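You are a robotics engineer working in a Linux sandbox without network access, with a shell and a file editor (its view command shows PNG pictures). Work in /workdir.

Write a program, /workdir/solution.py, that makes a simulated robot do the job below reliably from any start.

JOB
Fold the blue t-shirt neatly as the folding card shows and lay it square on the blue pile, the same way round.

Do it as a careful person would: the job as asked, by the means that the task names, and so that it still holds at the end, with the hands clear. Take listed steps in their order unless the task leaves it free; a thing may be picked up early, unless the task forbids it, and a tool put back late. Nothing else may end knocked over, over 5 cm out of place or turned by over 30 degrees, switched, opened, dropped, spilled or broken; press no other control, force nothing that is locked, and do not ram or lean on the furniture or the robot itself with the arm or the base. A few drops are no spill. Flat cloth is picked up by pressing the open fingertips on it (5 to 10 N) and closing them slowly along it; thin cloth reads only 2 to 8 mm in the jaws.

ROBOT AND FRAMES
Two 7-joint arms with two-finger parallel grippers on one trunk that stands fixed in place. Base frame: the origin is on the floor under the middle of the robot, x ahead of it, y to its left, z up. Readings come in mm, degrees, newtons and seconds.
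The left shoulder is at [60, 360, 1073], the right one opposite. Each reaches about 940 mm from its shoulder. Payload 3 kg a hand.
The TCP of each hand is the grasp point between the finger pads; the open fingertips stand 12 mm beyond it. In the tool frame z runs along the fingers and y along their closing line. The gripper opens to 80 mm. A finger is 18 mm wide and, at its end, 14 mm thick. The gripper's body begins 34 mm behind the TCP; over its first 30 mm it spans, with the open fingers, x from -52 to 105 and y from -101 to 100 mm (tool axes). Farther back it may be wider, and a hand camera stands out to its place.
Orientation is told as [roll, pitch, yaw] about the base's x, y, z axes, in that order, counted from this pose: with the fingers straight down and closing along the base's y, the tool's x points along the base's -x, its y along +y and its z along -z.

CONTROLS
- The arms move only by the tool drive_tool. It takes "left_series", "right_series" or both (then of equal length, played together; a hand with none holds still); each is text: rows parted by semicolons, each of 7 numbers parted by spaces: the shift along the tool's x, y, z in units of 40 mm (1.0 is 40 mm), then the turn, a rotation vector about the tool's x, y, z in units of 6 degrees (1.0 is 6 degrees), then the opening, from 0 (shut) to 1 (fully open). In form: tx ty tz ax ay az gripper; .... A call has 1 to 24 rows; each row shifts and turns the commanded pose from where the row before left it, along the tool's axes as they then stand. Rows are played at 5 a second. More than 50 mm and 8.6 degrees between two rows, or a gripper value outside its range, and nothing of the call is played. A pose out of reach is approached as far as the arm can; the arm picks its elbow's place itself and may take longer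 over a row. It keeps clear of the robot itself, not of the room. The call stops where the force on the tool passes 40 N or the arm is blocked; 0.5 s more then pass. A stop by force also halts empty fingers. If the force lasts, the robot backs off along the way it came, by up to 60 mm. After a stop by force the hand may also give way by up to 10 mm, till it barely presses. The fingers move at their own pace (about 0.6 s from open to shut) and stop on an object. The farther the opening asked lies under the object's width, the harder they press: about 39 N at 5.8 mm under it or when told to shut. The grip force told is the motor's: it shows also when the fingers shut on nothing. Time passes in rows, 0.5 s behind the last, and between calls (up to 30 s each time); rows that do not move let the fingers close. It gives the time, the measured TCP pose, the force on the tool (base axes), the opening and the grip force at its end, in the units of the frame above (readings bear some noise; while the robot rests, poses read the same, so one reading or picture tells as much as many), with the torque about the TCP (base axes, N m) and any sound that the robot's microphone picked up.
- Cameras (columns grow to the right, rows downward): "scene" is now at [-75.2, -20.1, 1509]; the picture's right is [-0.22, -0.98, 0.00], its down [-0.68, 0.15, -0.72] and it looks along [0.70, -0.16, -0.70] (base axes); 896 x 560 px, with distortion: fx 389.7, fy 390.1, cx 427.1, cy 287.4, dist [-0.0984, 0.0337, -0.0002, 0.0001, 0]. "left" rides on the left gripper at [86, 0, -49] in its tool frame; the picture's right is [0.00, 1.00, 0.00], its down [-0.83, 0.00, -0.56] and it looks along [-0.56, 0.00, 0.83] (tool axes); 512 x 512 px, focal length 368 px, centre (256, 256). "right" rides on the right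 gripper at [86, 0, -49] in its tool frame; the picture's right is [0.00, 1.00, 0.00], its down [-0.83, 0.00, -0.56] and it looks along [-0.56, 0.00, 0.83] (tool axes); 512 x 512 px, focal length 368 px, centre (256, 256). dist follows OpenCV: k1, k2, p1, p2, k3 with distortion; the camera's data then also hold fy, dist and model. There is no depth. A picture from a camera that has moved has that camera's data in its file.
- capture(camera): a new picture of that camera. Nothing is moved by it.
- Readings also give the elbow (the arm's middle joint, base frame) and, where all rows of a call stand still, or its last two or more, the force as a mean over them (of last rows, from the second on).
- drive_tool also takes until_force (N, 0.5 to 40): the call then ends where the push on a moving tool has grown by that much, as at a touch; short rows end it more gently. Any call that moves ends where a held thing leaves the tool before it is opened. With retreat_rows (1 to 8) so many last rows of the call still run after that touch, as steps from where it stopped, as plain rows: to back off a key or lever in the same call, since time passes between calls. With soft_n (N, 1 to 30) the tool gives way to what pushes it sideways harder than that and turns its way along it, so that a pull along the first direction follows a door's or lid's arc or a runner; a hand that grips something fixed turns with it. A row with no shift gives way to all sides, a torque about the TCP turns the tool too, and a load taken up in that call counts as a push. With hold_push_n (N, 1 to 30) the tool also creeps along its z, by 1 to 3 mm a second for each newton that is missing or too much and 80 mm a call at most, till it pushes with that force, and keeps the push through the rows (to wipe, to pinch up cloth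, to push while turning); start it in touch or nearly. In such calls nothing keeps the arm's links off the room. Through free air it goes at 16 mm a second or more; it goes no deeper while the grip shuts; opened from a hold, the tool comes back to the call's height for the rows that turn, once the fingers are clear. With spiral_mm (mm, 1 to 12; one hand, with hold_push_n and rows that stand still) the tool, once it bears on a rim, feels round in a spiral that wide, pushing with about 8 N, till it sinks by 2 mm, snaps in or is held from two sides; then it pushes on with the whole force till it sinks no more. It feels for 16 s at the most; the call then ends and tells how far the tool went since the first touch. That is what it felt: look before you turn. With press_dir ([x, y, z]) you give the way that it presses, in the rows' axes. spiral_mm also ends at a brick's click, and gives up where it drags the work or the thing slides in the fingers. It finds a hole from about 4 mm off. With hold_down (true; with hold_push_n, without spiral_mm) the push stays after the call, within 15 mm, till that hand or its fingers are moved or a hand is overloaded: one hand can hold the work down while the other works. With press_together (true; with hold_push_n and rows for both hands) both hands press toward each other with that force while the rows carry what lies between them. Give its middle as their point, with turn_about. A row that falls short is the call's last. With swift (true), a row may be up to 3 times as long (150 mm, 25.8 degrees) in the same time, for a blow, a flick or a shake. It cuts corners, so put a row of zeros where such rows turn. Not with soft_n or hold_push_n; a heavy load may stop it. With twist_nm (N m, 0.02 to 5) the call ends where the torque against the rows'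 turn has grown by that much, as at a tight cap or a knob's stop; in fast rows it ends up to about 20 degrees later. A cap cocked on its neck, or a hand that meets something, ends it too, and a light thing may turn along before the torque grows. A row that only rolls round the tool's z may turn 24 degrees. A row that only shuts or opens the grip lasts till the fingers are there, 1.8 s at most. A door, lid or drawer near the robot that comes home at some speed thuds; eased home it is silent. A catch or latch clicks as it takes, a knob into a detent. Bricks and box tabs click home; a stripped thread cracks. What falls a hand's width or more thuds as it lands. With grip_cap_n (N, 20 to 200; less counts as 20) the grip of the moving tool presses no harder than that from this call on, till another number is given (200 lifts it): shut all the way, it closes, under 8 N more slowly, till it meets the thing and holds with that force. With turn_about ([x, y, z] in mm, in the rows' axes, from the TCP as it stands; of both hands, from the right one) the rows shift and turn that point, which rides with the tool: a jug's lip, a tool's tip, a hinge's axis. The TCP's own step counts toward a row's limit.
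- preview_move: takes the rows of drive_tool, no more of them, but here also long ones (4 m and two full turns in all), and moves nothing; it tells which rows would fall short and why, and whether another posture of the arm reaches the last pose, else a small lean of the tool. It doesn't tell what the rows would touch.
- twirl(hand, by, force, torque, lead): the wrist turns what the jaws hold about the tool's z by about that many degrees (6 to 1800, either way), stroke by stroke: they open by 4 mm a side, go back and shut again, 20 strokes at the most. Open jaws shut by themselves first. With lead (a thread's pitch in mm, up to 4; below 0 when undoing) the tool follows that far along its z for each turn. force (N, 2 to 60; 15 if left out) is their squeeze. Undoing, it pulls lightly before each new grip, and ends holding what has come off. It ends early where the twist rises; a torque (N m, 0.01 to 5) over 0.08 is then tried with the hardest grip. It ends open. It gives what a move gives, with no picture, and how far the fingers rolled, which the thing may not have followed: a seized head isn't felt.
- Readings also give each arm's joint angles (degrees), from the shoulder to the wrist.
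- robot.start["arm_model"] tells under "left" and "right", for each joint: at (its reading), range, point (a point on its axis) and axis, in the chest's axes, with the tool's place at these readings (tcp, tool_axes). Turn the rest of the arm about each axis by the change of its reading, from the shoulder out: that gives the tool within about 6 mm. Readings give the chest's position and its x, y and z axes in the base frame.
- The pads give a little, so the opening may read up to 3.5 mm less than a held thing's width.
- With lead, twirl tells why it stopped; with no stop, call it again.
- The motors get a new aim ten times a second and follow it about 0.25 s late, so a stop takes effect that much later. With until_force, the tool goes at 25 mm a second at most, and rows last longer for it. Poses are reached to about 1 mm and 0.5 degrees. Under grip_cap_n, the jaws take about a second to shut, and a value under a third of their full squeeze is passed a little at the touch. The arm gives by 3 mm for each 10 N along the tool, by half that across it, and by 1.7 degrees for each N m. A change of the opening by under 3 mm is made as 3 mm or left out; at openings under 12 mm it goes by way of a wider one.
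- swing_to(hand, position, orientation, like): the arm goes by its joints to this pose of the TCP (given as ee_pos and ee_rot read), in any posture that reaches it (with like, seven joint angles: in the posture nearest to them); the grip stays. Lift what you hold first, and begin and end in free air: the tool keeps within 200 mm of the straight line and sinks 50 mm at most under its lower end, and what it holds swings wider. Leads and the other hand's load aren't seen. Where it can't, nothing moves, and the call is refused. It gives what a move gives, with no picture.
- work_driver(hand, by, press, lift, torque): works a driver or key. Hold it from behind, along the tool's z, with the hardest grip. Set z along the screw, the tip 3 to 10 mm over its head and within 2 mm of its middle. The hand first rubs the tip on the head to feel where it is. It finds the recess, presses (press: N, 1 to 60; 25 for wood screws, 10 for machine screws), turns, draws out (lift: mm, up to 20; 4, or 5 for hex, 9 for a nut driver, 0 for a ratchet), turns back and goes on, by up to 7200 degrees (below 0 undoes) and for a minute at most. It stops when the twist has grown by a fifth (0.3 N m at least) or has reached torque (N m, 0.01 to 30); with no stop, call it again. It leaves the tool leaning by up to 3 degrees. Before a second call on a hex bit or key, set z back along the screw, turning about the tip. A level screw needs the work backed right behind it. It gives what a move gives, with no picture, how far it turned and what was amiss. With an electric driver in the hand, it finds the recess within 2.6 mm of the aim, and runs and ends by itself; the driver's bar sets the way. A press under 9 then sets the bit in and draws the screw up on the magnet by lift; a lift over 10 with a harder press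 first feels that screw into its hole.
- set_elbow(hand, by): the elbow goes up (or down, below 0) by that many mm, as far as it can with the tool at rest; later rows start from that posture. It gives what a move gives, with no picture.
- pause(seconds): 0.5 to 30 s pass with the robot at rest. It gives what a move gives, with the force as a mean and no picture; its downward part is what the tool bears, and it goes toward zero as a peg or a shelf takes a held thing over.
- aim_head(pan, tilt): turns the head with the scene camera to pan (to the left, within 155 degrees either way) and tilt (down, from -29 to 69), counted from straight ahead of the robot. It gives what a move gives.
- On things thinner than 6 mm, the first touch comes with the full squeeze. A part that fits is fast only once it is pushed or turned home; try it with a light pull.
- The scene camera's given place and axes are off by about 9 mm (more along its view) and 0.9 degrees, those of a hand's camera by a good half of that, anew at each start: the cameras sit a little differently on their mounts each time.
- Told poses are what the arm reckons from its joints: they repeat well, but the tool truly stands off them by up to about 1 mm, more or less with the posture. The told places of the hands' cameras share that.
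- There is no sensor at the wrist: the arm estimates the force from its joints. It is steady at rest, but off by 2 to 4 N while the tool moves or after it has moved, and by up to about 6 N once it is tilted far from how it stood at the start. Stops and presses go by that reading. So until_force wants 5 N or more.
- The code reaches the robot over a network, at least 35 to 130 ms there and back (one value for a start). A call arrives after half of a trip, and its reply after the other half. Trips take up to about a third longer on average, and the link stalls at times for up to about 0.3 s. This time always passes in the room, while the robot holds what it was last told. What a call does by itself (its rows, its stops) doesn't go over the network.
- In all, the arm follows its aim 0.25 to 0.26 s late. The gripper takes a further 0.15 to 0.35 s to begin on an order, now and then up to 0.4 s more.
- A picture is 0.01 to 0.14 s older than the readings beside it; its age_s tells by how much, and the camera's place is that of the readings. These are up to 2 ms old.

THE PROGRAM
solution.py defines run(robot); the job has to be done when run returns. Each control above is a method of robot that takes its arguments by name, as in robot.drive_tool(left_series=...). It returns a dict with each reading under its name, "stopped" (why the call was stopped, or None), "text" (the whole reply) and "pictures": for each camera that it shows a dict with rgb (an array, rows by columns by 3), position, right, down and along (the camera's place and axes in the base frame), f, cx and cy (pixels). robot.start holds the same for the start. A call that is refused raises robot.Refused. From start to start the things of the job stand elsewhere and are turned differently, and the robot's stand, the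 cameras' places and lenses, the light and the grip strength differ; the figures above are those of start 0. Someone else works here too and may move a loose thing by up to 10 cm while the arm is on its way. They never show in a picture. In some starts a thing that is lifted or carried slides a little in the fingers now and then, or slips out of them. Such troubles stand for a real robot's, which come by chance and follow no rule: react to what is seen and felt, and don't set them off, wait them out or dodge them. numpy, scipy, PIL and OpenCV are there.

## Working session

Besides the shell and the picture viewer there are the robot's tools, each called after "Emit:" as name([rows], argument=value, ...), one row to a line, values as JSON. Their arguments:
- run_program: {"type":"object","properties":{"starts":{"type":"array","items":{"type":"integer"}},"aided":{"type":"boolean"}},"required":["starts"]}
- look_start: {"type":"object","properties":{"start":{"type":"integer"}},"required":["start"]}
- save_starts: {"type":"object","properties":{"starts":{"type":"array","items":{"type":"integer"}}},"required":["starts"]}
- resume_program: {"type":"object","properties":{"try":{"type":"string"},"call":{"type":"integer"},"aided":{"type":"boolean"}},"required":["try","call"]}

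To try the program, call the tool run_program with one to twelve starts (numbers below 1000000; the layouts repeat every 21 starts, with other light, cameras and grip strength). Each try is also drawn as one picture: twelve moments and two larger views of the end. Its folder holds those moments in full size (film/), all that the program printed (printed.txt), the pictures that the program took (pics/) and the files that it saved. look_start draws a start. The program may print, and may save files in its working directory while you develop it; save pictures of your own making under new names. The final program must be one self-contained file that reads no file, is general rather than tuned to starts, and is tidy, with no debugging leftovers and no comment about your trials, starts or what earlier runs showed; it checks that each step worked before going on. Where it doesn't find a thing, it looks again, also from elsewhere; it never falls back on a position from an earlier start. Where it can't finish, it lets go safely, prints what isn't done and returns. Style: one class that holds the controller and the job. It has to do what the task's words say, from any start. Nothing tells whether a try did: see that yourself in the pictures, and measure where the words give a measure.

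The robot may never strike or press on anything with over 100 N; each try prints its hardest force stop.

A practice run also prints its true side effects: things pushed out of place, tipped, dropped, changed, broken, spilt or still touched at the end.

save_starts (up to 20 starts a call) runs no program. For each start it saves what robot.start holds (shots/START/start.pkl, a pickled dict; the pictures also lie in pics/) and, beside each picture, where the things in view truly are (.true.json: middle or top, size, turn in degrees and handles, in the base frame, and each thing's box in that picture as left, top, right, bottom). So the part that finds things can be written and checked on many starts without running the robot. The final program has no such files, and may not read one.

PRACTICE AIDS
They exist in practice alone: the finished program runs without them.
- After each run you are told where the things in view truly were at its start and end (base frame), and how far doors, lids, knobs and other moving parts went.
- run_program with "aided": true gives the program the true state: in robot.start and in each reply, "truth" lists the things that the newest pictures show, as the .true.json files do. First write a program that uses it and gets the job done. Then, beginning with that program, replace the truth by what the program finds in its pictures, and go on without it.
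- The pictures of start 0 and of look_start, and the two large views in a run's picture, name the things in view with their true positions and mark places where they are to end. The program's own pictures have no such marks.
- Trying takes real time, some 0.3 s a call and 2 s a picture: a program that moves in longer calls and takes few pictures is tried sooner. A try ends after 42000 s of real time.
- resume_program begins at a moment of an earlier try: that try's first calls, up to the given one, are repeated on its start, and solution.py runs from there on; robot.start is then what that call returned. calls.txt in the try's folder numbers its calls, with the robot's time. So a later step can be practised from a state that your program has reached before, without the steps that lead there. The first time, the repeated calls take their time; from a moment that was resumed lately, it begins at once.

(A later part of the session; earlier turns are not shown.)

```bash
cd /workdir; python dev/ev.py 031; for s in 25 29 34 27; do echo == $s; grep -n -A22 "== fetch_pile" runs/031_start$s/log.txt | cut -c1-260; done
```

```text
24   1 38 12 6 -143         med 20 p99 50 top 39 up 18 | near -184/-193 neck 173,  5 | left 137/149 right 155/163
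25   1 38 18 6 -148         med 25 p99 40 top 41 up 16 | near -182/-184 neck 164, -2 | left 139/145 right 155/167
26   1 43 12 6 -143         med 25 p99 48 top 43 up 18 | near -191/-198 neck 141,  4 | left 137/149 right 152/157
27   1 43 18 6 -148         med 22 p99 54 top 42 up 20 | near -191/-202 neck 174, 15 | left 143/154 right 144/153
28   1 48 12 6 -143         med 22 p99 38 top 44 up 22 | near -197/-209 neck 127, 30 | left 145/153 right 139/141
29   1 48 18 6 -148         med 22 p99 44 top 39 up 17 | near -187/-189 neck 162, 16 | left 133/140 right 154/157
30   1 38 12 10 -143        med 25 p99 49 top 47 up 22 | near -189/-196 neck 159, -3 | left 147/152 right 146/153
31   1 38 18 10 -148        med 30 p99 42 top 40 up 10 | near -185/-192 neck 167, -7 | left 133/145 right 150/160
32   1 43 12 10 -143        med 22 p99 55 top 46 up 24 | near -195/-207 neck 141, 17 | left 145/156 right 145/148
33   1 43 18 10 -148        med 16 p99 55 top 38 up 22 | near -191/-208 neck 146, 32 | left 143/157 right 141/144
34   1 48 12 10 -143        med -11 p99 55 top 83 up 94 | near -171/-172 neck -96,725 | left 128/131 right 128/134
35   1 48 18 10 -148        med 22 p99 40 top 42 up 20 | near -185/-193 neck 161, 13 | left 142/152 right 136/143
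== 25
37:88 == fetch_pile t125.3 L[499,448,1102] w24.4 R[657,-175,1115] w79.9 J[-8,-19,-3,134,-1,65,-90][2,19,26,89,-28,85,-58] own[[787,302,744],[639,320,748],[692,269,757],[700,220,746]] neck[747,314,742] o0.28 top785 box[[866,300,754],[578,331,747],[583,17,770],[
38-   found ((([ 765.1, -699.1]), 3.778197765350342, 352.5246122546688, 282.96856640501596), (([ 682.7, -257.6]), 18.778032302856445, 355.68358583330456, 284.67562873673046))
39-91 viewed t127.3 L[671,289,1120] w79.9 R[672,0,1119] w79.9 J[-2,16,9,89,-2,83,8][19,39,18,54,-7,95,34] own[[787,302,744],[639,320,748],[692,269,757],[700,220,746]] neck[747,314,742] o0.28 top785 @07:14
40-93 over t131.9 L[732,252,1002] w63.7 R[623,17,763] w64.0 J[-9,28,22,92,-11,62,-94][39,46,-8,106,-40,9,81] F-2,2 @07:15
41-94 pressed t132.9 L[732,252,1002] w63.7 R[623,17,760] w64.0 J[-9,28,22,92,-11,62,-94][39,46,-8,106,-40,9,82] F-2,2 @07:15
42-96 pinched t136.5 L[732,252,1002] w63.7 R[625,19,762] w6.9 J[-9,28,22,92,-11,62,-94][38,46,-7,106,-39,9,81] F-2,9 @07:17
43-   SHORT call 98 {'left': ([799.0, -6.0, 762.0], [799.0, -6.0, 778.0])} Noneleft hand out of reach, approached as far as the arm can: row 2 (row 2: the arm would meet the other arm; short by 8.0 mm and 0.0 degrees)
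44-   SHORT call 99 {'left': ([799.0, -6.0, 762.0], [799.0, -6.0, 778.0])} Noneleft hand out of reach, approached as far as the arm can: row 1 (row 1: the arm would meet the other arm; short by 16.0 mm and 0.0 degrees)
45-99 over t141.0 L[799,-6,778] w63.7 R[620,16,765] w6.6 J[18,76,22,46,-39,54,-145][59,50,-30,108,-46,0,99] F-0,2 @07:20
46-100 pressed t142.1 L[800,-7,770] w63.7 R[620,17,765] w6.6 J[13,81,38,42,-56,58,-142][59,50,-30,108,-46,0,99] F-0,4 @07:21
47-102 pinched t144.5 L[800,-6,765] w31.4 R[620,16,765] w6.6 J[12,83,43,40,-62,60,-142][59,50,-30,108,-46,0,99] F0,4 @07:22
48-103 lifted t147.8 L[799,47,1132] w6.3 R[620,66,1130] w6.6 J[-11,56,65,55,-40,72,-152][47,12,-9,106,-25,32,68] F[-1,1,-1][-1,0,0] own[[816,47,815],[625,83,828],[683,73,868],[684,41,889]] neck[712,34,792] o0.07 top1144 @07:24
49-104 carried t151.4 L[731,-145,1175] w5.9 R[796,-318,1177] w6.3 J[24,46,36,53,-66,66,-3][-7,37,1,55,34,89,-120] own[[766,-204,869],[784,-327,872],[751,-288,914],[756,-247,944]] neck[812,-231,856] o0.07 top1192 @07:26
50-105 laid t155.4 L[514,-223,814] w5.9 R[572,-399,812] w6.3 J[35,66,37,60,-51,77,5][-10,26,-2,125,49,49,-164] own[[778,-165,793],[840,-326,783],[797,-273,792],[745,-228,795]] neck[841,-202,781] o0.29 top827 @07:29
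51-106 opened t156.7 L[512,-225,812] w23.8 R[571,-396,811] w24.4 J[36,67,37,58,-50,78,4][-10,26,-2,125,49,50,-164] own[[778,-165,792],[840,-326,783],[797,-273,791],[745,-228,795]] neck[840,-202,781] o0.29 top825 @07:29
52-   found (([802.2,  -6.6]), ([626.8,  16.7]), -7.560382699179963, 269.0, 33.109077609467185)
53-112 == lay_on_pile t165.1 L[498,449,1101] w23.8 R[667,-196,1113] w79.9 J[-32,-20,19,134,7,65,-97][16,18,7,88,-22,84,-63] own[[778,-165,792],[840,-326,783],[797,-273,791],[745,-228,795]] neck[840,-202,781] o0.30 top820 box[[870,-356,767],[777,-70,784],[481,-
54-   found (([ 0.1, 14.3]), 35.29532291857129)
55-115 beside t169.8 L[499,454,1099] w23.8 R[630,-101,756] w79.9 J[-32,-19,18,134,7,64,-97][23,43,4,104,-28,38,-60] own[[778,-165,792],[840,-326,783],[797,-273,791],[745,-228,795]] neck[840,-202,781] o0.30 top820 F[1,0,0] folded blue [683,-253,769]/-71.0 folde
56-116 pushed t174.4 L[500,453,1099] w23.8 R[755,-546,757] w79.9 J[-32,-19,18,134,6,64,-97][-13,54,0,84,-21,39,-90] own[[882,-635,792],[901,-807,783],[873,-745,791],[834,-688,794]] neck[932,-687,781] o0.30 top820 F[-1,1,0] folded blue [768,-696,769]/-86.0 fold
57-121 == return_pile t178.4 L[500,454,1099] w23.8 R[751,-637,1113] w79.9 J[-32,-19,18,134,6,64,-97][-14,32,-4,70,-20,72,-102] own[[882,-635,792],[901,-807,783],[873,-745,791],[834,-688,794]] neck[932,-687,781] o0.30 top820 box[[922,-843,766],[905,-543,784],[5
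58-123 == final t180.4 L[499,453,1099] w23.8 R[486,-708,933] w79.9 J[-32,-19,18,134,6,64,-97][-34,8,-5,136,46,22,-80] own[[882,-635,792],[901,-807,783],[873,-745,791],[834,-688,794]] neck[932,-687,781] o0.30 top820 box[[922,-843,766],[905,-543,784],[586,-594,8
59-edge 562.0 table 740.9
== 29
43:114 == fetch_pile t154.5 L[501,450,1099] w24.3 R[657,-178,1112] w80.0 J[-33,-19,20,134,7,65,-98][29,18,-6,89,-18,83,-64] own[[785,285,744],[655,289,746],[729,246,744],[705,203,745]] neck[759,292,742] o0.26 top799 box[[859,292,745],[595,312,758],[588,13,764]
44-   found ((([ 756.8, -658. ]), 1.0511808395385742, 355.435585307148, 284.5209162979311), (([ 676.5, -248.2]), 19.334800720214844, 354.29698301225017, 283.49385324890795))
45-118 viewed t158.4 L[669,290,1120] w80.0 R[670,0,1122] w80.0 J[5,15,1,90,0,83,6][35,38,-9,55,9,94,27] own[[785,285,744],[655,289,746],[729,246,744],[705,203,745]] neck[759,292,742] o0.26 top799 @07:26
46-120 over t162.9 L[737,257,1001] w64.0 R[633,9,763] w64.0 J[-3,28,14,91,-8,62,-97][54,49,-20,110,3,1,45] F-1,3 @07:26
47-121 pressed t163.9 L[737,257,1001] w64.0 R[635,9,762] w64.0 J[-3,28,14,91,-8,62,-97][53,49,-19,109,3,1,44] F-1,6 @07:27
48-123 pinched t166.7 L[737,257,1001] w64.0 R[636,11,764] w7.0 J[-3,28,14,91,-8,62,-97][53,49,-20,109,3,1,44] F-0,10 @07:29
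49-   SHORT call 125 {'left': ([803.0, -2.0, 762.0], [803.0, -0.0, 775.0])} Noneleft hand out of reach, approached as far as the arm can: row 2 (row 2: the arm would meet the other arm; short by 4.0 mm and 0.0 degrees)
50-   SHORT call 126 {'left': ([803.0, -2.0, 762.0], [803.0, -1.0, 774.0])} Noneleft hand out of reach, approached as far as the arm can: row 1 (row 1: the arm would meet the other arm; short by 13.0 mm and 0.0 degrees)
51-126 over t171.2 L[803,-1,774] w64.0 R[630,8,765] w6.8 J[20,76,17,45,-34,52,-142][66,54,-31,112,7,-8,51] F0,4 @07:32
52-127 pressed t172.9 L[803,-1,764] w64.0 R[631,8,765] w6.7 J[9,86,51,40,-71,62,-136][66,54,-31,112,7,-8,51] F0,4 @07:33
53-129 pinched t174.7 L[804,-1,762] w31.4 R[631,8,765] w6.7 J[10,86,50,39,-71,62,-137][66,54,-31,112,7,-8,51] F2,4 @07:34
54-130 lifted t178.1 L[804,52,1131] w5.9 R[630,59,1128] w6.7 J[-13,60,74,54,-51,75,-146][85,17,-51,109,-4,25,51] F[-1,1,-1][1,1,-1] own[[813,54,809],[658,63,844],[739,52,876],[698,35,894]] neck[736,28,795] o0.07 top1144 @07:35
55-131 carried t182.5 L[725,-141,1179] w5.9 R[788,-304,1181] w6.5 J[21,48,45,53,-72,71,-2][8,39,-26,53,53,97,-124] own[[744,-175,864],[783,-269,893],[736,-235,921],[782,-217,952]] neck[741,-209,859] o0.07 top1198 @07:37
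56-132 laid t186.0 L[510,-223,816] w5.9 R[567,-384,813] w6.5 J[32,71,47,58,-59,83,8][16,30,-29,124,61,61,-171] own[[786,-138,784],[800,-266,792],[753,-233,784],[747,-216,801]] neck[827,-175,781] o0.28 top829 @07:38
57-133 opened t188.0 L[508,-221,814] w23.8 R[565,-385,812] w24.3 J[31,70,48,60,-59,82,8][16,30,-29,124,61,61,-171] own[[786,-138,784],[801,-266,791],[753,-233,784],[749,-216,801]] neck[827,-175,781] o0.29 top827 @07:38
58-   found (([805.8,  -2.4]), ([638.2,   8.6]), -3.7309348819351484, 260.0, 35.872688060359074)
59-140 == lay_on_pile t200.1 L[497,450,1102] w23.8 R[661,-187,1113] w79.8 J[-37,-21,23,134,9,65,-98][-24,28,59,87,-42,92,-51] own[[786,-138,784],[801,-266,791],[753,-233,784],[748,-216,801]] neck[827,-175,781] o0.30 top818 box[[875,-337,773],[766,-61,782],[475
60-   found (([6.1, 7.4]), 29.890401353184302)
61-144 beside t204.9 L[500,450,1100] w23.8 R[621,-92,756] w79.8 J[-37,-20,23,134,8,65,-98][-7,52,39,102,-61,53,-43] own[[786,-138,784],[801,-266,791],[753,-233,784],[748,-216,801]] neck[827,-175,781] o0.30 top818 F[-2,-1,0] folded blue [679,-243,769]/-71.0 fol
62-145 pushed t208.9 L[500,450,1100] w23.8 R[754,-504,756] w79.8 J[-37,-20,23,134,8,65,-98][-34,59,31,84,-54,51,-69] own[[895,-587,784],[870,-714,791],[834,-667,784],[836,-650,801]] neck[923,-635,781] o0.30 top818 F[0,0,-1] folded blue [761,-654,769]/-89.0 fol
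63-150 == return_pile t212.8 L[501,450,1100] w23.8 R[742,-597,1111] w79.8 J[-37,-20,23,134,8,65,-98][-42,33,40,75,-44,79,-88] own[[895,-587,784],[870,-714,791],[834,-667,784],[836,-650,801]] neck[923,-635,781] o0.30 top818 box[[918,-804,772],[900,-508,782],[58
64-152 == final t215.0 L[500,450,1100] w23.8 R[477,-662,934] w79.8 J[-37,-20,23,134,8,65,-98][-77,3,42,144,43,18,-74] own[[895,-587,784],[870,-714,791],[834,-667,784],[836,-650,801]] neck[923,-635,781] o0.30 top818 box[[918,-804,772],[900,-508,782],[583,-542,7
65-edge 561.0 table 740.7
== 34
37:84 == fetch_pile t124.7 L[499,449,1099] w23.4 R[655,-178,1113] w80.0 J[-29,-19,16,134,6,64,-96][27,17,-4,90,-20,82,-63] own[[759,277,744],[653,288,747],[698,265,745],[704,220,749]] neck[746,298,742] o0.26 top787 box[[837,-10,768],[845,297,752],[565,299,751]
38-   found ((([ 755.5, -684.5]), 1.847610354423523, 352.0104480512492, 280.78942957223535), (([ 671.5, -251.9]), 14.198534965515137, 354.2002335386508, 282.61263748849063))
39-88 viewed t128.4 L[667,289,1120] w80.0 R[667,0,1121] w80.0 J[6,15,1,90,1,83,6][33,37,-7,57,8,94,28] own[[759,277,744],[653,288,747],[698,265,745],[704,220,749]] neck[746,298,742] o0.26 top787 @07:17
40-90 over t133.8 L[726,267,1000] w64.0 R[625,14,763] w64.0 J[-4,26,14,94,-7,61,-98][46,47,-12,111,5,-2,39] F0,0 @07:17
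41-91 pressed t134.8 L[726,267,1000] w64.0 R[626,14,762] w64.4 J[-4,26,14,94,-7,61,-98][47,47,-13,110,5,0,39] F0,8 @07:18
42-93 pinched t138.8 L[726,267,1000] w64.0 R[631,16,761] w7.4 J[-4,26,14,94,-7,61,-98][46,48,-11,110,5,-2,38] F-0,11 @07:20
43-95 over t143.1 L[794,8,764] w64.0 R[622,12,764] w7.0 J[21,80,20,36,-37,62,-142][60,51,-24,114,10,-12,44] F4,5 @07:23
44-96 pressed t144.6 L[794,7,763] w64.0 R[622,12,764] w7.0 J[17,82,33,36,-51,64,-140][60,51,-24,114,10,-12,44] F8,5 @07:24
45-98 pinched t146.7 L[795,8,761] w30.8 R[622,12,764] w7.0 J[15,85,40,34,-59,66,-139][60,51,-24,114,10,-12,44] F8,5 @07:26
46-Traceback (most recent call last):
47-  File "solution.py", line 939, in logged
48-    try: step()
49-         ~~~~^^
50-  File "solution.py", line 803, in lay_on_pile
51-    self.follow([self.fold_pose(self.at(spot + (0, s), height), turn, (14 * t, -14 * t), t) for s, height, t in way], step=45)
52-    ~~~~~~~~~~~^^^^^^^^^^^^^^^^^^^^^^^^^^^^^^^^^^^^^^^^^^^^^^^^^^^^^^^^^^^^^^^^^^^^^^^^^^^^^^^^^^^^^^^^^^^^^^^^^^^^^^^^^^^^^^^
53-  File "solution.py", line 197, in follow
54-    raise self.Failed("the shirt slipped out of the fingers")
55-<run_path>.ShirtFolder.Failed: the shirt slipped out of the fingers
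56-
57-102 == lay_on_pile FAILED t166.6 L[794,62,941] w80.0 R[623,60,941] w80.0 J[-18,64,61,72,-46,55,-145][70,32,-33,116,9,4,43] own[[704,158,742],[610,57,751],[630,109,744],[715,38,741]] neck[638,37,747] o0.13 top862 box[[781,10,743],[645,176,757],[541,101,732],
58-   found (([795.5,   7.6]), ([630.5,  12.7]), -1.743000133501192, 257.0, 34.01199495687642)
59-105 beside t171.7 L[498,449,1099] w80.0 R[632,-93,756] w80.0 J[-121,41,121,132,-36,75,-62][28,44,-1,103,-22,38,-60] own[[704,158,742],[610,57,751],[630,109,744],[715,38,741]] neck[638,37,747] o0.13 top862 F[-2,-1,-2] folded blue [673,-251,769]/-77.0 folded 
== 27
37:84 == fetch_pile t117.6 L[500,449,1100] w23.8 R[655,-176,1112] w79.7 J[-28,-19,15,134,5,65,-96][31,17,-9,90,-18,83,-64] own[[803,291,742],[632,300,747],[694,280,756],[732,249,752]] neck[697,288,742] o0.26 top785 box[[875,301,742],[566,312,758],[587,15,761],
38-   found ((([ 764.5, -656.3]), -2.55615234375, 350.8915878338081, 280.7650014861235), (([ 676.3, -251.9]), 16.172157287597656, 352.13174201949226, 281.04077459812316))
39-88 viewed t121.2 L[668,290,1120] w79.9 R[667,0,1121] w79.7 J[5,15,1,90,1,83,6][38,37,-14,57,12,94,26] own[[803,291,742],[632,300,747],[694,280,756],[732,249,752]] neck[697,288,742] o0.26 top785 @07:11
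40-90 over t125.4 L[740,273,1000] w64.0 R[626,12,762] w63.6 J[-4,28,14,90,-8,62,-98][50,47,-16,110,6,1,36] F0,3 @07:12
41-91 pressed t126.4 L[740,272,1000] w64.0 R[627,11,760] w63.7 J[-4,28,14,90,-8,62,-98][50,48,-16,110,7,1,36] F0,3 @07:12
42-93 pinched t129.7 L[740,273,1000] w64.0 R[629,13,763] w7.0 J[-4,28,14,90,-8,62,-98][50,48,-16,110,7,1,36] F-0,10 @07:14
43-95 over t133.3 L[807,13,762] w64.1 R[624,9,765] w6.4 J[20,78,16,41,-34,54,-140][62,52,-26,114,10,-9,41] F1,3 @07:17
44-96 pressed t134.3 L[808,12,759] w64.0 R[624,9,765] w6.4 J[21,80,16,37,-33,56,-141][62,52,-26,113,10,-9,41] F7,3 @07:17
45-98 pinched t137.7 L[809,12,762] w8.8 R[624,9,765] w6.4 J[21,80,16,37,-33,56,-141][62,52,-26,114,10,-9,41] F9,3 @07:20
46-99 lifted t140.4 L[808,67,1124] w7.3 R[625,59,1127] w6.3 J[-1,46,37,55,-15,68,-154][80,15,-45,109,-2,25,45] F[1,0,-1][2,-1,-2] own[[821,83,840],[640,70,821],[690,83,851],[732,78,882]] neck[735,45,783] o0.08 top1150 @07:22
47-100 carried t144.4 L[730,-142,1178] w7.3 R[786,-320,1179] w6.2 J[37,42,10,53,-44,61,-12][7,38,-25,54,50,97,-120] own[[738,-133,899],[788,-307,868],[758,-264,898],[736,-213,942]] neck[769,-194,845] o0.08 top1204 @07:28
48-101 laid t148.6 L[509,-213,813] w7.4 R[558,-386,813] w5.9 J[49,57,10,68,-27,66,-4][15,28,-28,127,62,57,-170] own[[756,-134,793],[842,-323,785],[801,-266,785],[740,-226,788]] neck[844,-187,781] o0.29 top840 @07:32
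49-102 opened t149.9 L[508,-210,814] w24.4 R[559,-385,812] w23.9 J[48,56,11,69,-26,66,-4][15,28,-28,127,62,57,-169] own[[756,-134,791],[842,-323,785],[801,-266,785],[740,-226,787]] neck[843,-187,781] o0.30 top840 @07:33
50-   found (([809.5,  11.9]), ([631.5,  10.6]), 0.4256559431440924, 270.0, 34.24455194047163)
51-109 == lay_on_pile t160.9 L[498,449,1099] w24.4 R[662,-192,1112] w79.9 J[8,-20,-18,134,-7,64,-86][-23,28,58,87,-42,92,-52] own[[756,-134,791],[842,-323,785],[801,-266,785],[740,-226,787]] neck[843,-187,781] o0.31 top821 box[[874,-357,791],[780,-74,802],[466
52-   found (([21. , 14.5]), 25.94999991127702)
53-113 beside t166.6 L[498,453,1099] w24.4 R[630,-94,756] w79.9 J[8,-19,-18,134,-7,65,-86][-7,53,38,100,-60,53,-42] own[[756,-134,791],[842,-323,785],[801,-266,785],[740,-226,787]] neck[843,-187,781] o0.31 top822 F[0,0,0] folded blue [680,-249,769]/-74.0 folde
54-114 pushed t170.6 L[499,453,1099] w24.4 R[772,-504,754] w79.9 J[8,-19,-18,134,-7,65,-86][-31,62,30,77,-52,54,-69] own[[881,-569,791],[905,-775,785],[884,-708,785],[838,-651,787]] neck[948,-646,781] o0.30 top821 F[0,0,-1] folded blue [774,-655,769]/-92.0 fol
55-119 == return_pile t174.7 L[499,453,1100] w24.4 R[750,-596,1112] w79.9 J[8,-19,-18,134,-7,65,-86][-40,35,39,72,-44,80,-88] own[[881,-568,791],[905,-775,785],[884,-708,785],[838,-651,787]] neck[948,-646,781] o0.31 top821 box[[922,-518,802],[590,-529,807],[60
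56-121 == final t177.0 L[498,453,1100] w24.4 R[491,-664,932] w79.9 J[8,-19,-18,134,-7,65,-86][-91,8,57,143,34,15,-68] own[[881,-568,791],[905,-775,785],[884,-708,785],[838,-651,787]] neck[948,-646,781] o0.31 top821 box[[922,-518,802],[590,-529,807],[604,-782,7
57-edge 559.5 table 740.3
```

```bash
cd /workdir; for s in 32 35 24; do echo == $s; grep -A22 "^#22 " runs/031_start$s/texts.txt | cut -c1-300; cat runs/031_start$s/printed.txt | tail -20 | cut -c1-300; done; grep -h STOP runs/031_start*/log.txt runs/030_start*/log.txt
```

```text
== 32
#22 drive_tool {'until_force': '6', 'left_series': '0.0300 -0.0054 0.1475 0.0000 0.0000 -0.0000 1.0000; -0.0000 '}
time: 19.1
left_ee_pos: [597.8, 210.0, 752.8]
left_ee_rot: [0.0, 0.0, 0.0]
left_force: [-0.7, -1.3, -0.5]
left_moment: [0.15, -0.15, -0.09]
left_grip_width: 80.0
left_grip_force: 0.0
left_joint angles: [39.0, 37.9, -20.7, 121.4, 30.0, 25.7, -5.2]
left_elbow: [277.0, 221.9, 1275.2]
right_ee_pos: [570.9, -398.3, 1033.5]
right_ee_rot: [-0.3, 30.0, -0.1]
right_force: [-0.2, 0.6, 1.6]
right_moment: [0.03, 0.04, 0.12]
right_grip_width: 80.0
right_grip_force: 0.0
right_joint angles: [-3.8, 14.6, 0.3, 102.4, -2.1, 92.9, -3.0]
right_elbow: [218.9, -369.8, 1357.8]
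left joints allow a turn about the tool's z of: [260.0, -140.0]
chest position: [0.1, 0.3, 1073.0]
chest axes: [[1.0, 0.0, -0.0001], [0.0, 1.0, 0.0], [0.0001, 0.0, 1.0]]
head pan, tilt: [-21.2, 48.4]
stops so far: 1, the hardest at 40 N
== 35
#22 drive_tool {'until_force': '6', 'left_series': '-0.0056 0.0078 0.1275 0.0168 -0.0500 -0.0334 1.0000; -0.0000'}
time: 19.5
left_ee_pos: [649.7, 268.4, 752.3]
left_ee_rot: [0.1, -0.1, 0.1]
left_force: [-0.4, -0.6, 2.0]
left_moment: [0.09, 0.13, 0.1]
left_grip_width: 79.9
left_grip_force: 0.1
left_joint angles: [17.7, 39.6, -8.2, 114.2, 11.4, 26.8, 1.3]
left_elbow: [315.1, 291.1, 1265.1]
right_ee_pos: [597.8, -354.0, 1034.0]
right_ee_rot: [0.1, 30.1, 0.2]
right_force: [1.0, -1.5, 0.5]
right_moment: [0.23, -0.17, -0.09]
right_grip_width: 79.9
right_grip_force: 0.1
right_joint angles: [4.3, 19.4, -4.3, 95.6, 1.4, 95.3, -0.6]
right_elbow: [242.0, -352.9, 1344.0]
left joints allow a turn about the tool's z of: [250.0, -140.0]
chest position: [0.0, 0.1, 1073.0]
chest axes: [[1.0, 0.0, 0.0], [0.0, 1.0, 0.0], [0.0, 0.0, 1.0]]
head pan, tilt: [-11.3, 44.7]
stops so far: 1, the hardest at 40 N
== 24
#22 drive_tool {'until_force': '6', 'left_series': '-0.0030 -0.0163 0.1449 0.0500 -0.0333 -0.0001 1.0000; -0.000'}
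time: 18.2
left_ee_pos: [650.1, 254.1, 752.4]
left_ee_rot: [-0.1, 0.1, 0.0]
left_force: [0.5, -0.2, 0.8]
left_moment: [0.06, 0.08, 0.09]
left_grip_width: 80.0
left_grip_force: 0.0
left_joint angles: [24.8, 40.7, -13.7, 113.1, 19.1, 28.5, -2.6]
left_elbow: [311.0, 265.8, 1260.0]
right_ee_pos: [642.7, -346.3, 1033.3]
right_ee_rot: [-0.1, 30.0, -0.2]
right_force: [-0.5, 0.5, -1.3]
right_moment: [-0.22, -0.08, 0.02]
right_grip_width: 80.0
right_grip_force: 0.1
right_joint angles: [2.4, 28.1, -1.7, 82.3, 1.2, 99.7, 0.8]
right_elbow: [281.0, -352.9, 1312.9]
left joints allow a turn about the tool's z of: [250.0, -140.0]
chest position: [-0.1, 0.1, 1072.9]
chest axes: [[1.0, 0.0, 0.0], [0.0, 1.0, 0.0], [0.0, 0.0, 1.0]]
head pan, tilt: [-9.1, 43.8]
stopped in row 8 (left hand): the force on the tool changed by as much as was asked; the commanded pose now lies on the row's line, as far along as t
   STOP call 63 drive_tool stopped in row 3 (left hand): the held thing left the tool; the commanded pose is now the measured one
   STOP call 113 drive_tool stopped in row 17 (right hand): the force on the tool passed its limit at 40 N (the readings are from after the stop); the commanded pose is now the m
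   STOP call 99 drive_tool stopped in row 3 (right hand): the held thing left the tool; the commanded pose is now the measured one
   STOP call 97 drive_tool stopped in row 3 (left hand): the held thing left the tool; the commanded pose is now the measured one
   STOP call 59 drive_tool stopped in row 3 (right hand): the held thing left the tool; the commanded pose is now the measured one
   STOP call 80 drive_tool stopped in row 5 (right hand): the force on the tool passed its limit at 40 N (the readings are from after the stop); the commanded pose is now the me
```

View /workdir/pics/a.jpg

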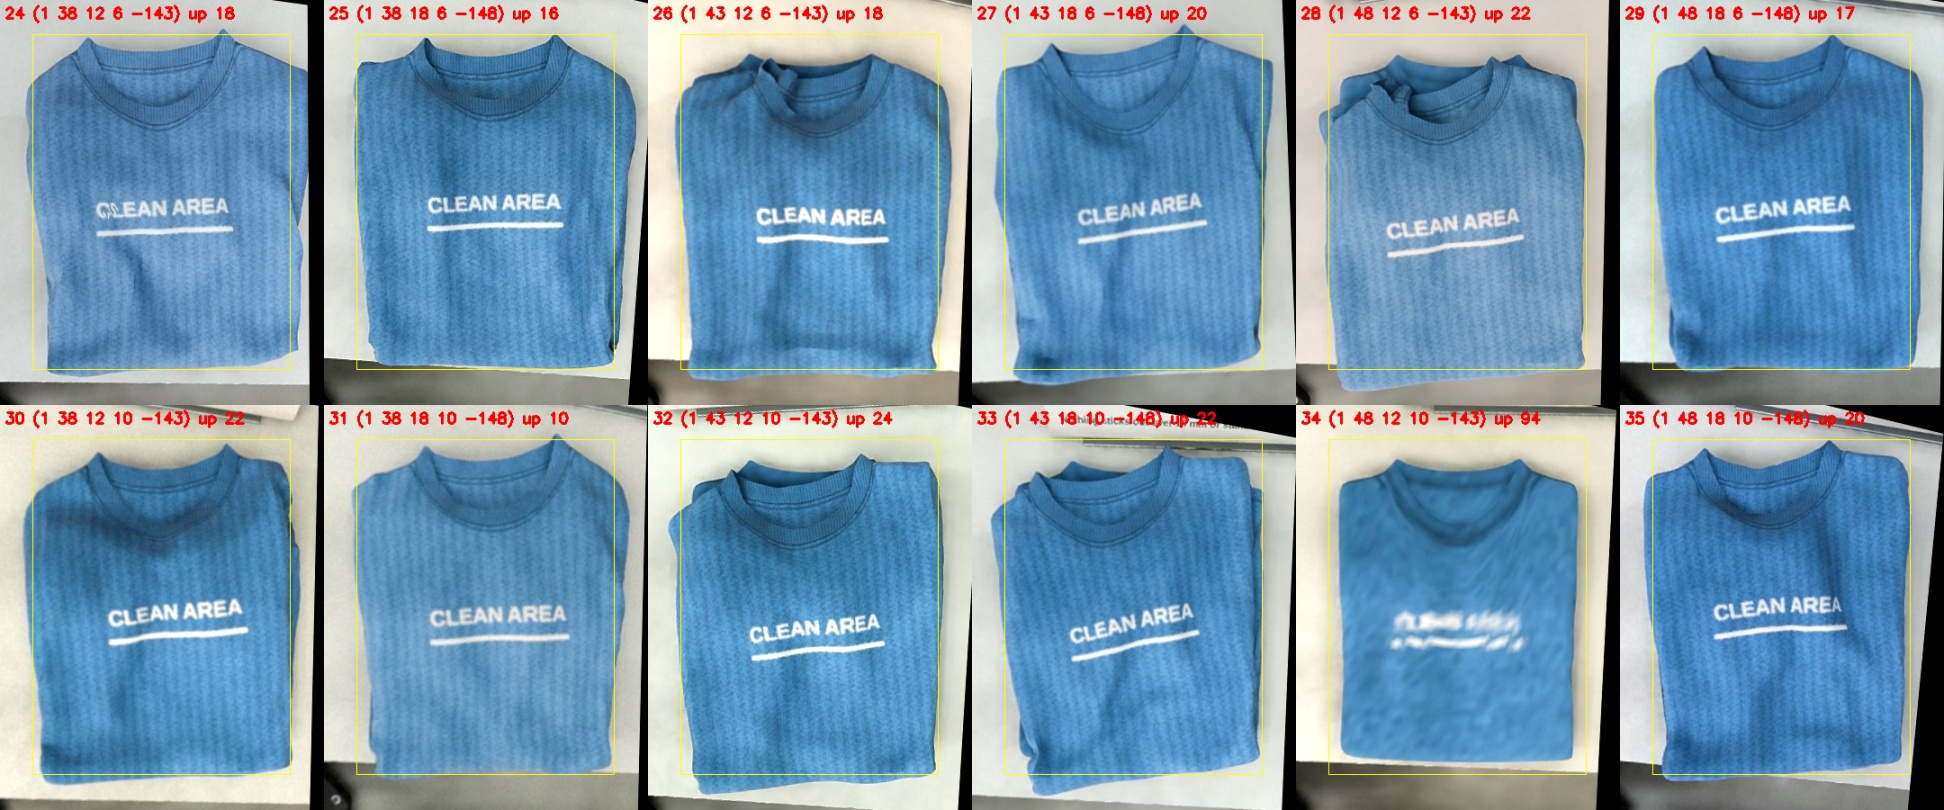

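```bash
cd /workdir; ls runs/031_start25 runs/031_start25/film; grep -A26 "^#22 " runs/031_start32/texts.txt | tail -5| cut -c1-400; for s in 32 35; do grep -n "stops so far" runs/031_start$s/texts.txt | head -2;  done; tail -5 runs/031_start25/printed.txt; cat dev/sk.py dev/tw.py
```

```text
runs/031_start25:
calls.txt
film
film.png
log.txt
pics
printed.txt
solution.py
state023.pkl
state029.pkl
state030.pkl
state033.pkl
state034.pkl
state035.pkl
state037.pkl
state038.pkl
state041.pkl
state042.pkl
state043.pkl
state046.pkl
state047.pkl
state048.pkl
state049.pkl
state050.pkl
state051.pkl
state054.pkl
state056.pkl
state057.pkl
state059.pkl
state061.pkl
state062.pkl
state064.pkl
state065.pkl
state066.pkl
state067.pkl
state068.pkl
state083.pkl
state088.pkl
state091.pkl
state093.pkl
state094.pkl
state096.pkl
state099.pkl
state100.pkl
state102.pkl
state103.pkl
state104.pkl
state105.pkl
state106.pkl
state112.pkl
state115.pkl
state116.pkl
state121.pkl
state123.pkl
texts.txt
v

runs/031_start25/film:
00_0s.png
01_9s.png
02_26s.png
03_41s.png
04_57s.png
05_70s.png
06_92s.png
07_104s.png
08_124s.png
09_139s.png
10_165s.png
11_181s.png
stops so far: 1, the hardest at 40 N
stopped in row 7 (left hand): the force on the tool passed its limit at 40 N (the readings are from af
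#23 drive_tool {'swift': 'True', 'left_series': '-0.0025 0.0010 -1.8500 0.0000 0.0000 0.0000 1.0000; -0.0025 '}
time: 20.1
left_ee_pos: [597.6, 209.9, 900.3]
206:stops so far: 1, the hardest at 40 N
230:stops so far: 1, the hardest at 40 N
206:stops so far: 1, the hardest at 40 N
230:stops so far: 1, the hardest at 40 N
import sys,glob,pickle,cv2,re,numpy as np
np.set_printoptions(precision=1,suppress=True,legacy='1.25')
exec(open('dev/sol.py').read())
def load(f):
    p=pickle.load(open(f[:-4]+'.cam','rb')); p['rgb']=cv2.imread(f)[...,::-1]; p['free']=np.unpackbits(p['free'])[:p['rgb'].size//3].reshape(p['rgb'].shape[:2]); return p
s=ShirtFolder.__new__(ShirtFolder); s.table=740.; R=[]
def printangle(p,flat):
    im=cv2.remap(s.blue(p),s.project(p,flat),None,cv2.INTER_LINEAR); m=(im<0).astype(np.uint8); m[:60]=m[-130:]=0; m[:,:70]=m[:,-70:]=0
    n,lab,st,_=cv2.connectedComponentsWithStats(m); k=1+np.argmax(st[1:,2]); r,c=np.nonzero(lab==k); a=np.polyfit(c-180,r-225,1)
    return -np.degrees(np.arctan(a[0])),a[1],(c.min()+c.max())/2-180
for b in sys.argv[1:]:
  for d in sorted(glob.glob('runs/%s_start*'%b),key=lambda d:int(d.split('start')[1])):
    L=open(d+'/log.txt').read().split('\n'); g=lambda t:sorted(glob.glob(d+'/v/*_%s_*.jpg'%t))
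    try:
        o=s.outlines([load(f) for f in g('layonpile')[:2]],s.at((760,200),14),(320,260))[0]
        y0=o[:,1].min(); near,far=s.profile(o,180),s.profile(o,0); sel=(near[:,1]>y0+30)&(near[:,1]<y0+290)
        an,af=[np.degrees(np.arctan(np.polyfit(q[sel,1],q[sel,0],1)[0])) for q in (near,far)]
        f=[l for l in L if l.startswith('   found (([')and l.count('[')==2 and l.count(',')==6][-1]; F,N,turn,w,_=eval(f[9:])
        ey=[o[(abs(o[:,0]-q[0])<12)&(o[:,1]<y0+60),1].mean() for q in (F,N)]; J=F[1]-ey[0]+32,N[1]-ey[1]+32
        l=[l for l in L if '== return_pile' in l][0]; pc=[np.array(eval(m)) for m in re.findall(r'folded blue (\[.*?\])',l)]; yaw=[float(m) for m in re.findall(r'folded blue \[.*?\]/(\S+)',l)]
        k=int(np.argmax([p[2] for p in pc])); pc=pc[k]; yaw=yaw[k]+90; A=np.array([s.heading(yaw),s.heading(yaw+90),UP]); flat=s.grid((0,0,0),(225,180))@A+(pc[0],pc[1],804)
        P=load(g('returnpile')[-1]); pa=printangle(P,flat); neck=(np.array(eval(re.search(r'neck(\S+)',l).group(1)))-pc)@A.T
        if abs(neck[1])>80: continue
        q=(s.outlines([P],np.array([pc[0],pc[1],792.]),(250,220),least=50000)[0]-pc[:2])@A[:2,:2].T
        ne=np.array([(y,q[abs(q[:,1]-y)<3,0].min()) for y in range(-110,111,10)]); na=-np.degrees(np.arctan(np.polyfit(*ne.T,1)[0]))
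        pn=[l for l in L if 'viewed' in l][-1]; nk=eval(re.search(r'neck(\S+)',pn).group(1)); off=nk[0]-(F[0]+N[0])/2+np.tan(np.radians(turn))*(nk[1]-F[1])
        R.append((an,af,turn,J[0],J[1],off,pa[0],na,neck[1]))
        print('%s near side %4.1f far side %4.1f turn %4.1f J %2.0f %2.0f true off %3.0f | print %4.1f at %3.0f,%3.0f edge %4.1f neck %3.0f'%(d[5:],an,af,turn,*J,off,*pa,na,neck[1]))
    except Exception as e: print(d,repr(e))
R=np.array(R); print(R.mean(0)); np.set_printoptions(precision=2); print(np.corrcoef(np.c_[R,(R[:,0]+R[:,1])/2+R[:,2],R[:,3]-R[:,4]].T)[6:9])
import re,glob,sys,numpy as np
from scipy.spatial.transform import Rotation as R
def calls(d):
    T=open(d+'/texts.txt').read().split('\n#'); out={}
    for t in T:
        n=int(t.lstrip('#').split()[0]); g=lambda k:np.array(eval(re.search(k+r': (.*)',t).group(1)))
        try: out[n]={h:(g(h+'_ee_pos'),R.from_euler('xyz',g(h+'_ee_rot'),degrees=True).as_matrix()@np.diag([-1.,1,-1]),g(h+'_force')) for h in('left','right')}
        except Exception: pass
    return out
if __name__=='__main__':
  for d in sorted(glob.glob('runs/%s_start*'%sys.argv[1]),key=lambda d:int(d.split('start')[1])):
    C=calls(d); L=open(d+'/log.txt').read().split('\n'); at=lambda n:C[max(k for k in C if k<=n)]
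    txt=d.split('start')[1]+' '+' '.join(re.findall(r": (\d+)[,}]",L[0][L[0].find('inset'):]))
    pin=[]
    for l in L:
        m=re.match(r'(\d+) (pinched|lifted|carried)',l)
        if not m: continue
        c=at(int(m.group(1))); u=c['left'][0]+12*c['left'][1][:,2]-c['right'][0]-12*c['right'][1][:,2]; sp=np.linalg.norm(u); u/=sp
        a={h:np.degrees(np.arcsin(c[h][1][:,2]@u)) for h in c}
        if m.group(2)=='pinched': pin.append((a,sp))
        else: txt+=' | %s L%4.0f R%4.0f sp%4.0f/%3.0f'%(m.group(2)[:4],pin[-1][0]['left']-a['left'],a['right']-pin[-1][0]['right'],sp-pin[-1][1],sp)
    print(txt)
```

View /workdir/pics/b.jpg

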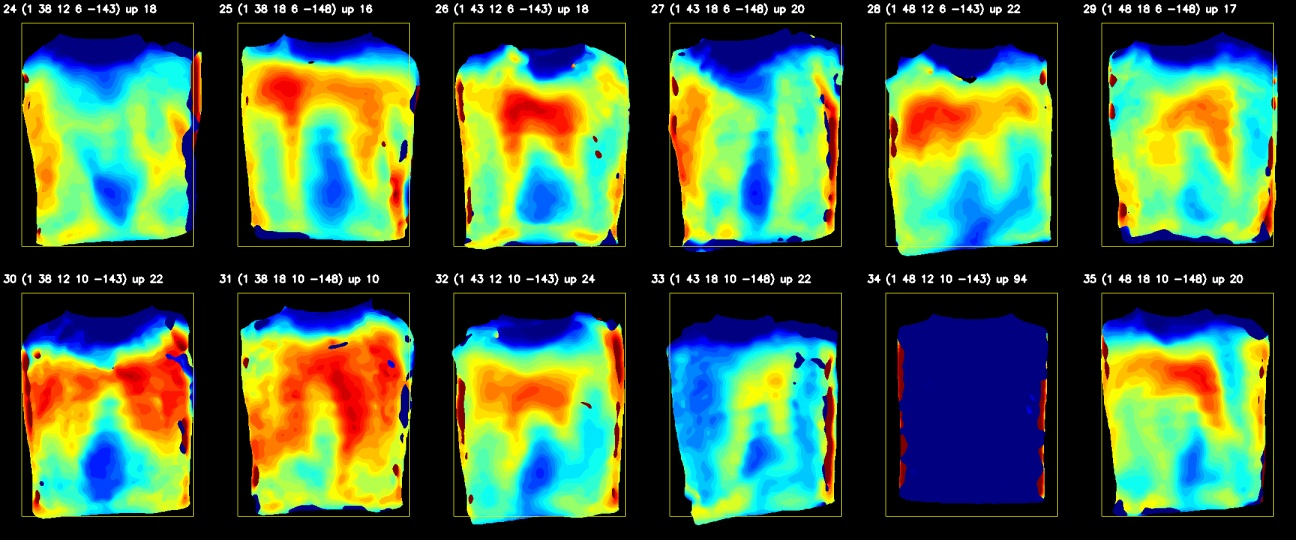

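```bash
cd /workdir; O=c python dev/s.py 031 "foldhem+" 4 260 480,900,-400,400,750; O=d python dev/s.py 031 "layonpile+" 6 300 490,890,-60,400,755; ls pics | head; cat dev/s.py
```

```text
a.jpg
all0.jpg
all1.jpg
b.jpg
c.jpg
d.jpg
"""s.py runglob pattern[,pattern] [cols] [H] [x0,x1,y0,y1,z]: sheet of my saved pictures (v/*.jpg)"""
import sys; sys.path.insert(0,'/workdir/dev')
from tl import *
def loadv(f):
    p=pickle.load(open(f[:-4]+'.cam','rb')); p['rgb']=cv2.imread(f[:-4]+'.jpg')[...,::-1].copy()
    h,w=p['rgb'].shape[:2]; p['free']=np.unpackbits(p['free'])[:h*w].reshape(h,w); return p
def runs(a):
    return sorted(sum([glob.glob('/workdir/runs/'+b+'*' if '_' not in b else '/workdir/runs/'+b) for b in a.split(',')],[]),key=lambda d:(d.split('/')[-1][:3],int(d.split('start')[-1].split('_')[0])))
def mosaic(ps,box,H):
    res=(box[1]-box[0])/H; xs=np.arange(box[1],box[0],-res); ys=np.arange(box[3],box[2],-res)
    X,Y=np.meshgrid(xs,ys,indexing='ij'); P=np.stack([X,Y,np.full_like(X,box[4])],-1)
    best=np.zeros(X.shape); out=np.zeros(X.shape+(3,),np.uint8)
    for p in ps:
        uv=project(p,P).astype(np.float32); r=p['position']-P; st=r[...,2]/np.linalg.norm(r,axis=-1)*cv2.remap(p['free'],uv,None,cv2.INTER_NEAREST)
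        im=top(p,*box,res=res); im=cv2.convertScaleAbs(im,alpha=150/np.percentile(p['rgb'],80)); out[st>best]=im[st>best]; best=np.maximum(best,st)
    return out
if __name__=='__main__':
    a=sys.argv[1:]+[None]*5; H=int(a[3] or 300); ims=[]
    for d in runs(a[0]):
        for pat in a[1].split(','):
            join='+' in pat; pat=pat.replace('+',''); idx=None
            if '@' in pat: pat,idx=pat.split('@')
            fs=sorted(glob.glob(d+'/v/*'+pat+'*.jpg'))
            groups=[fs[i:i+2] for i in range(0,len(fs),2)] if join else [[f] for f in fs]
            if idx is not None: groups=groups[int(idx):][:1]
            if not groups: ims.append(np.zeros((9,9,3),np.uint8))
            for g in groups:
                f=g[0]
                if a[4]: im=mosaic([loadv(f) for f in g],[float(v) for v in a[4].split(',')],H)
                else:
                    im=cv2.imread(f); c=[int(v) for v in os.environ.get('C','30,480,150,780').split(',')]
                    im=im[c[0]:c[1],c[2]:c[3]] if 'scene' in f else im[::-1,::-1]
                    im=cv2.convertScaleAbs(cv2.resize(im,None,fx=H/im.shape[0],fy=H/im.shape[0],interpolation=cv2.INTER_AREA),alpha=1.2)
                cv2.putText(im,d.split('start')[-1]+' '+os.path.basename(f)[:-4],(3,H-6),0,.45,(0,255,255),1); ims.append(im)
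    sheet(ims,min(int(a[2] or 4),len(ims)),'/workdir/pics/'+os.environ.get('O','a')+'.jpg')
```

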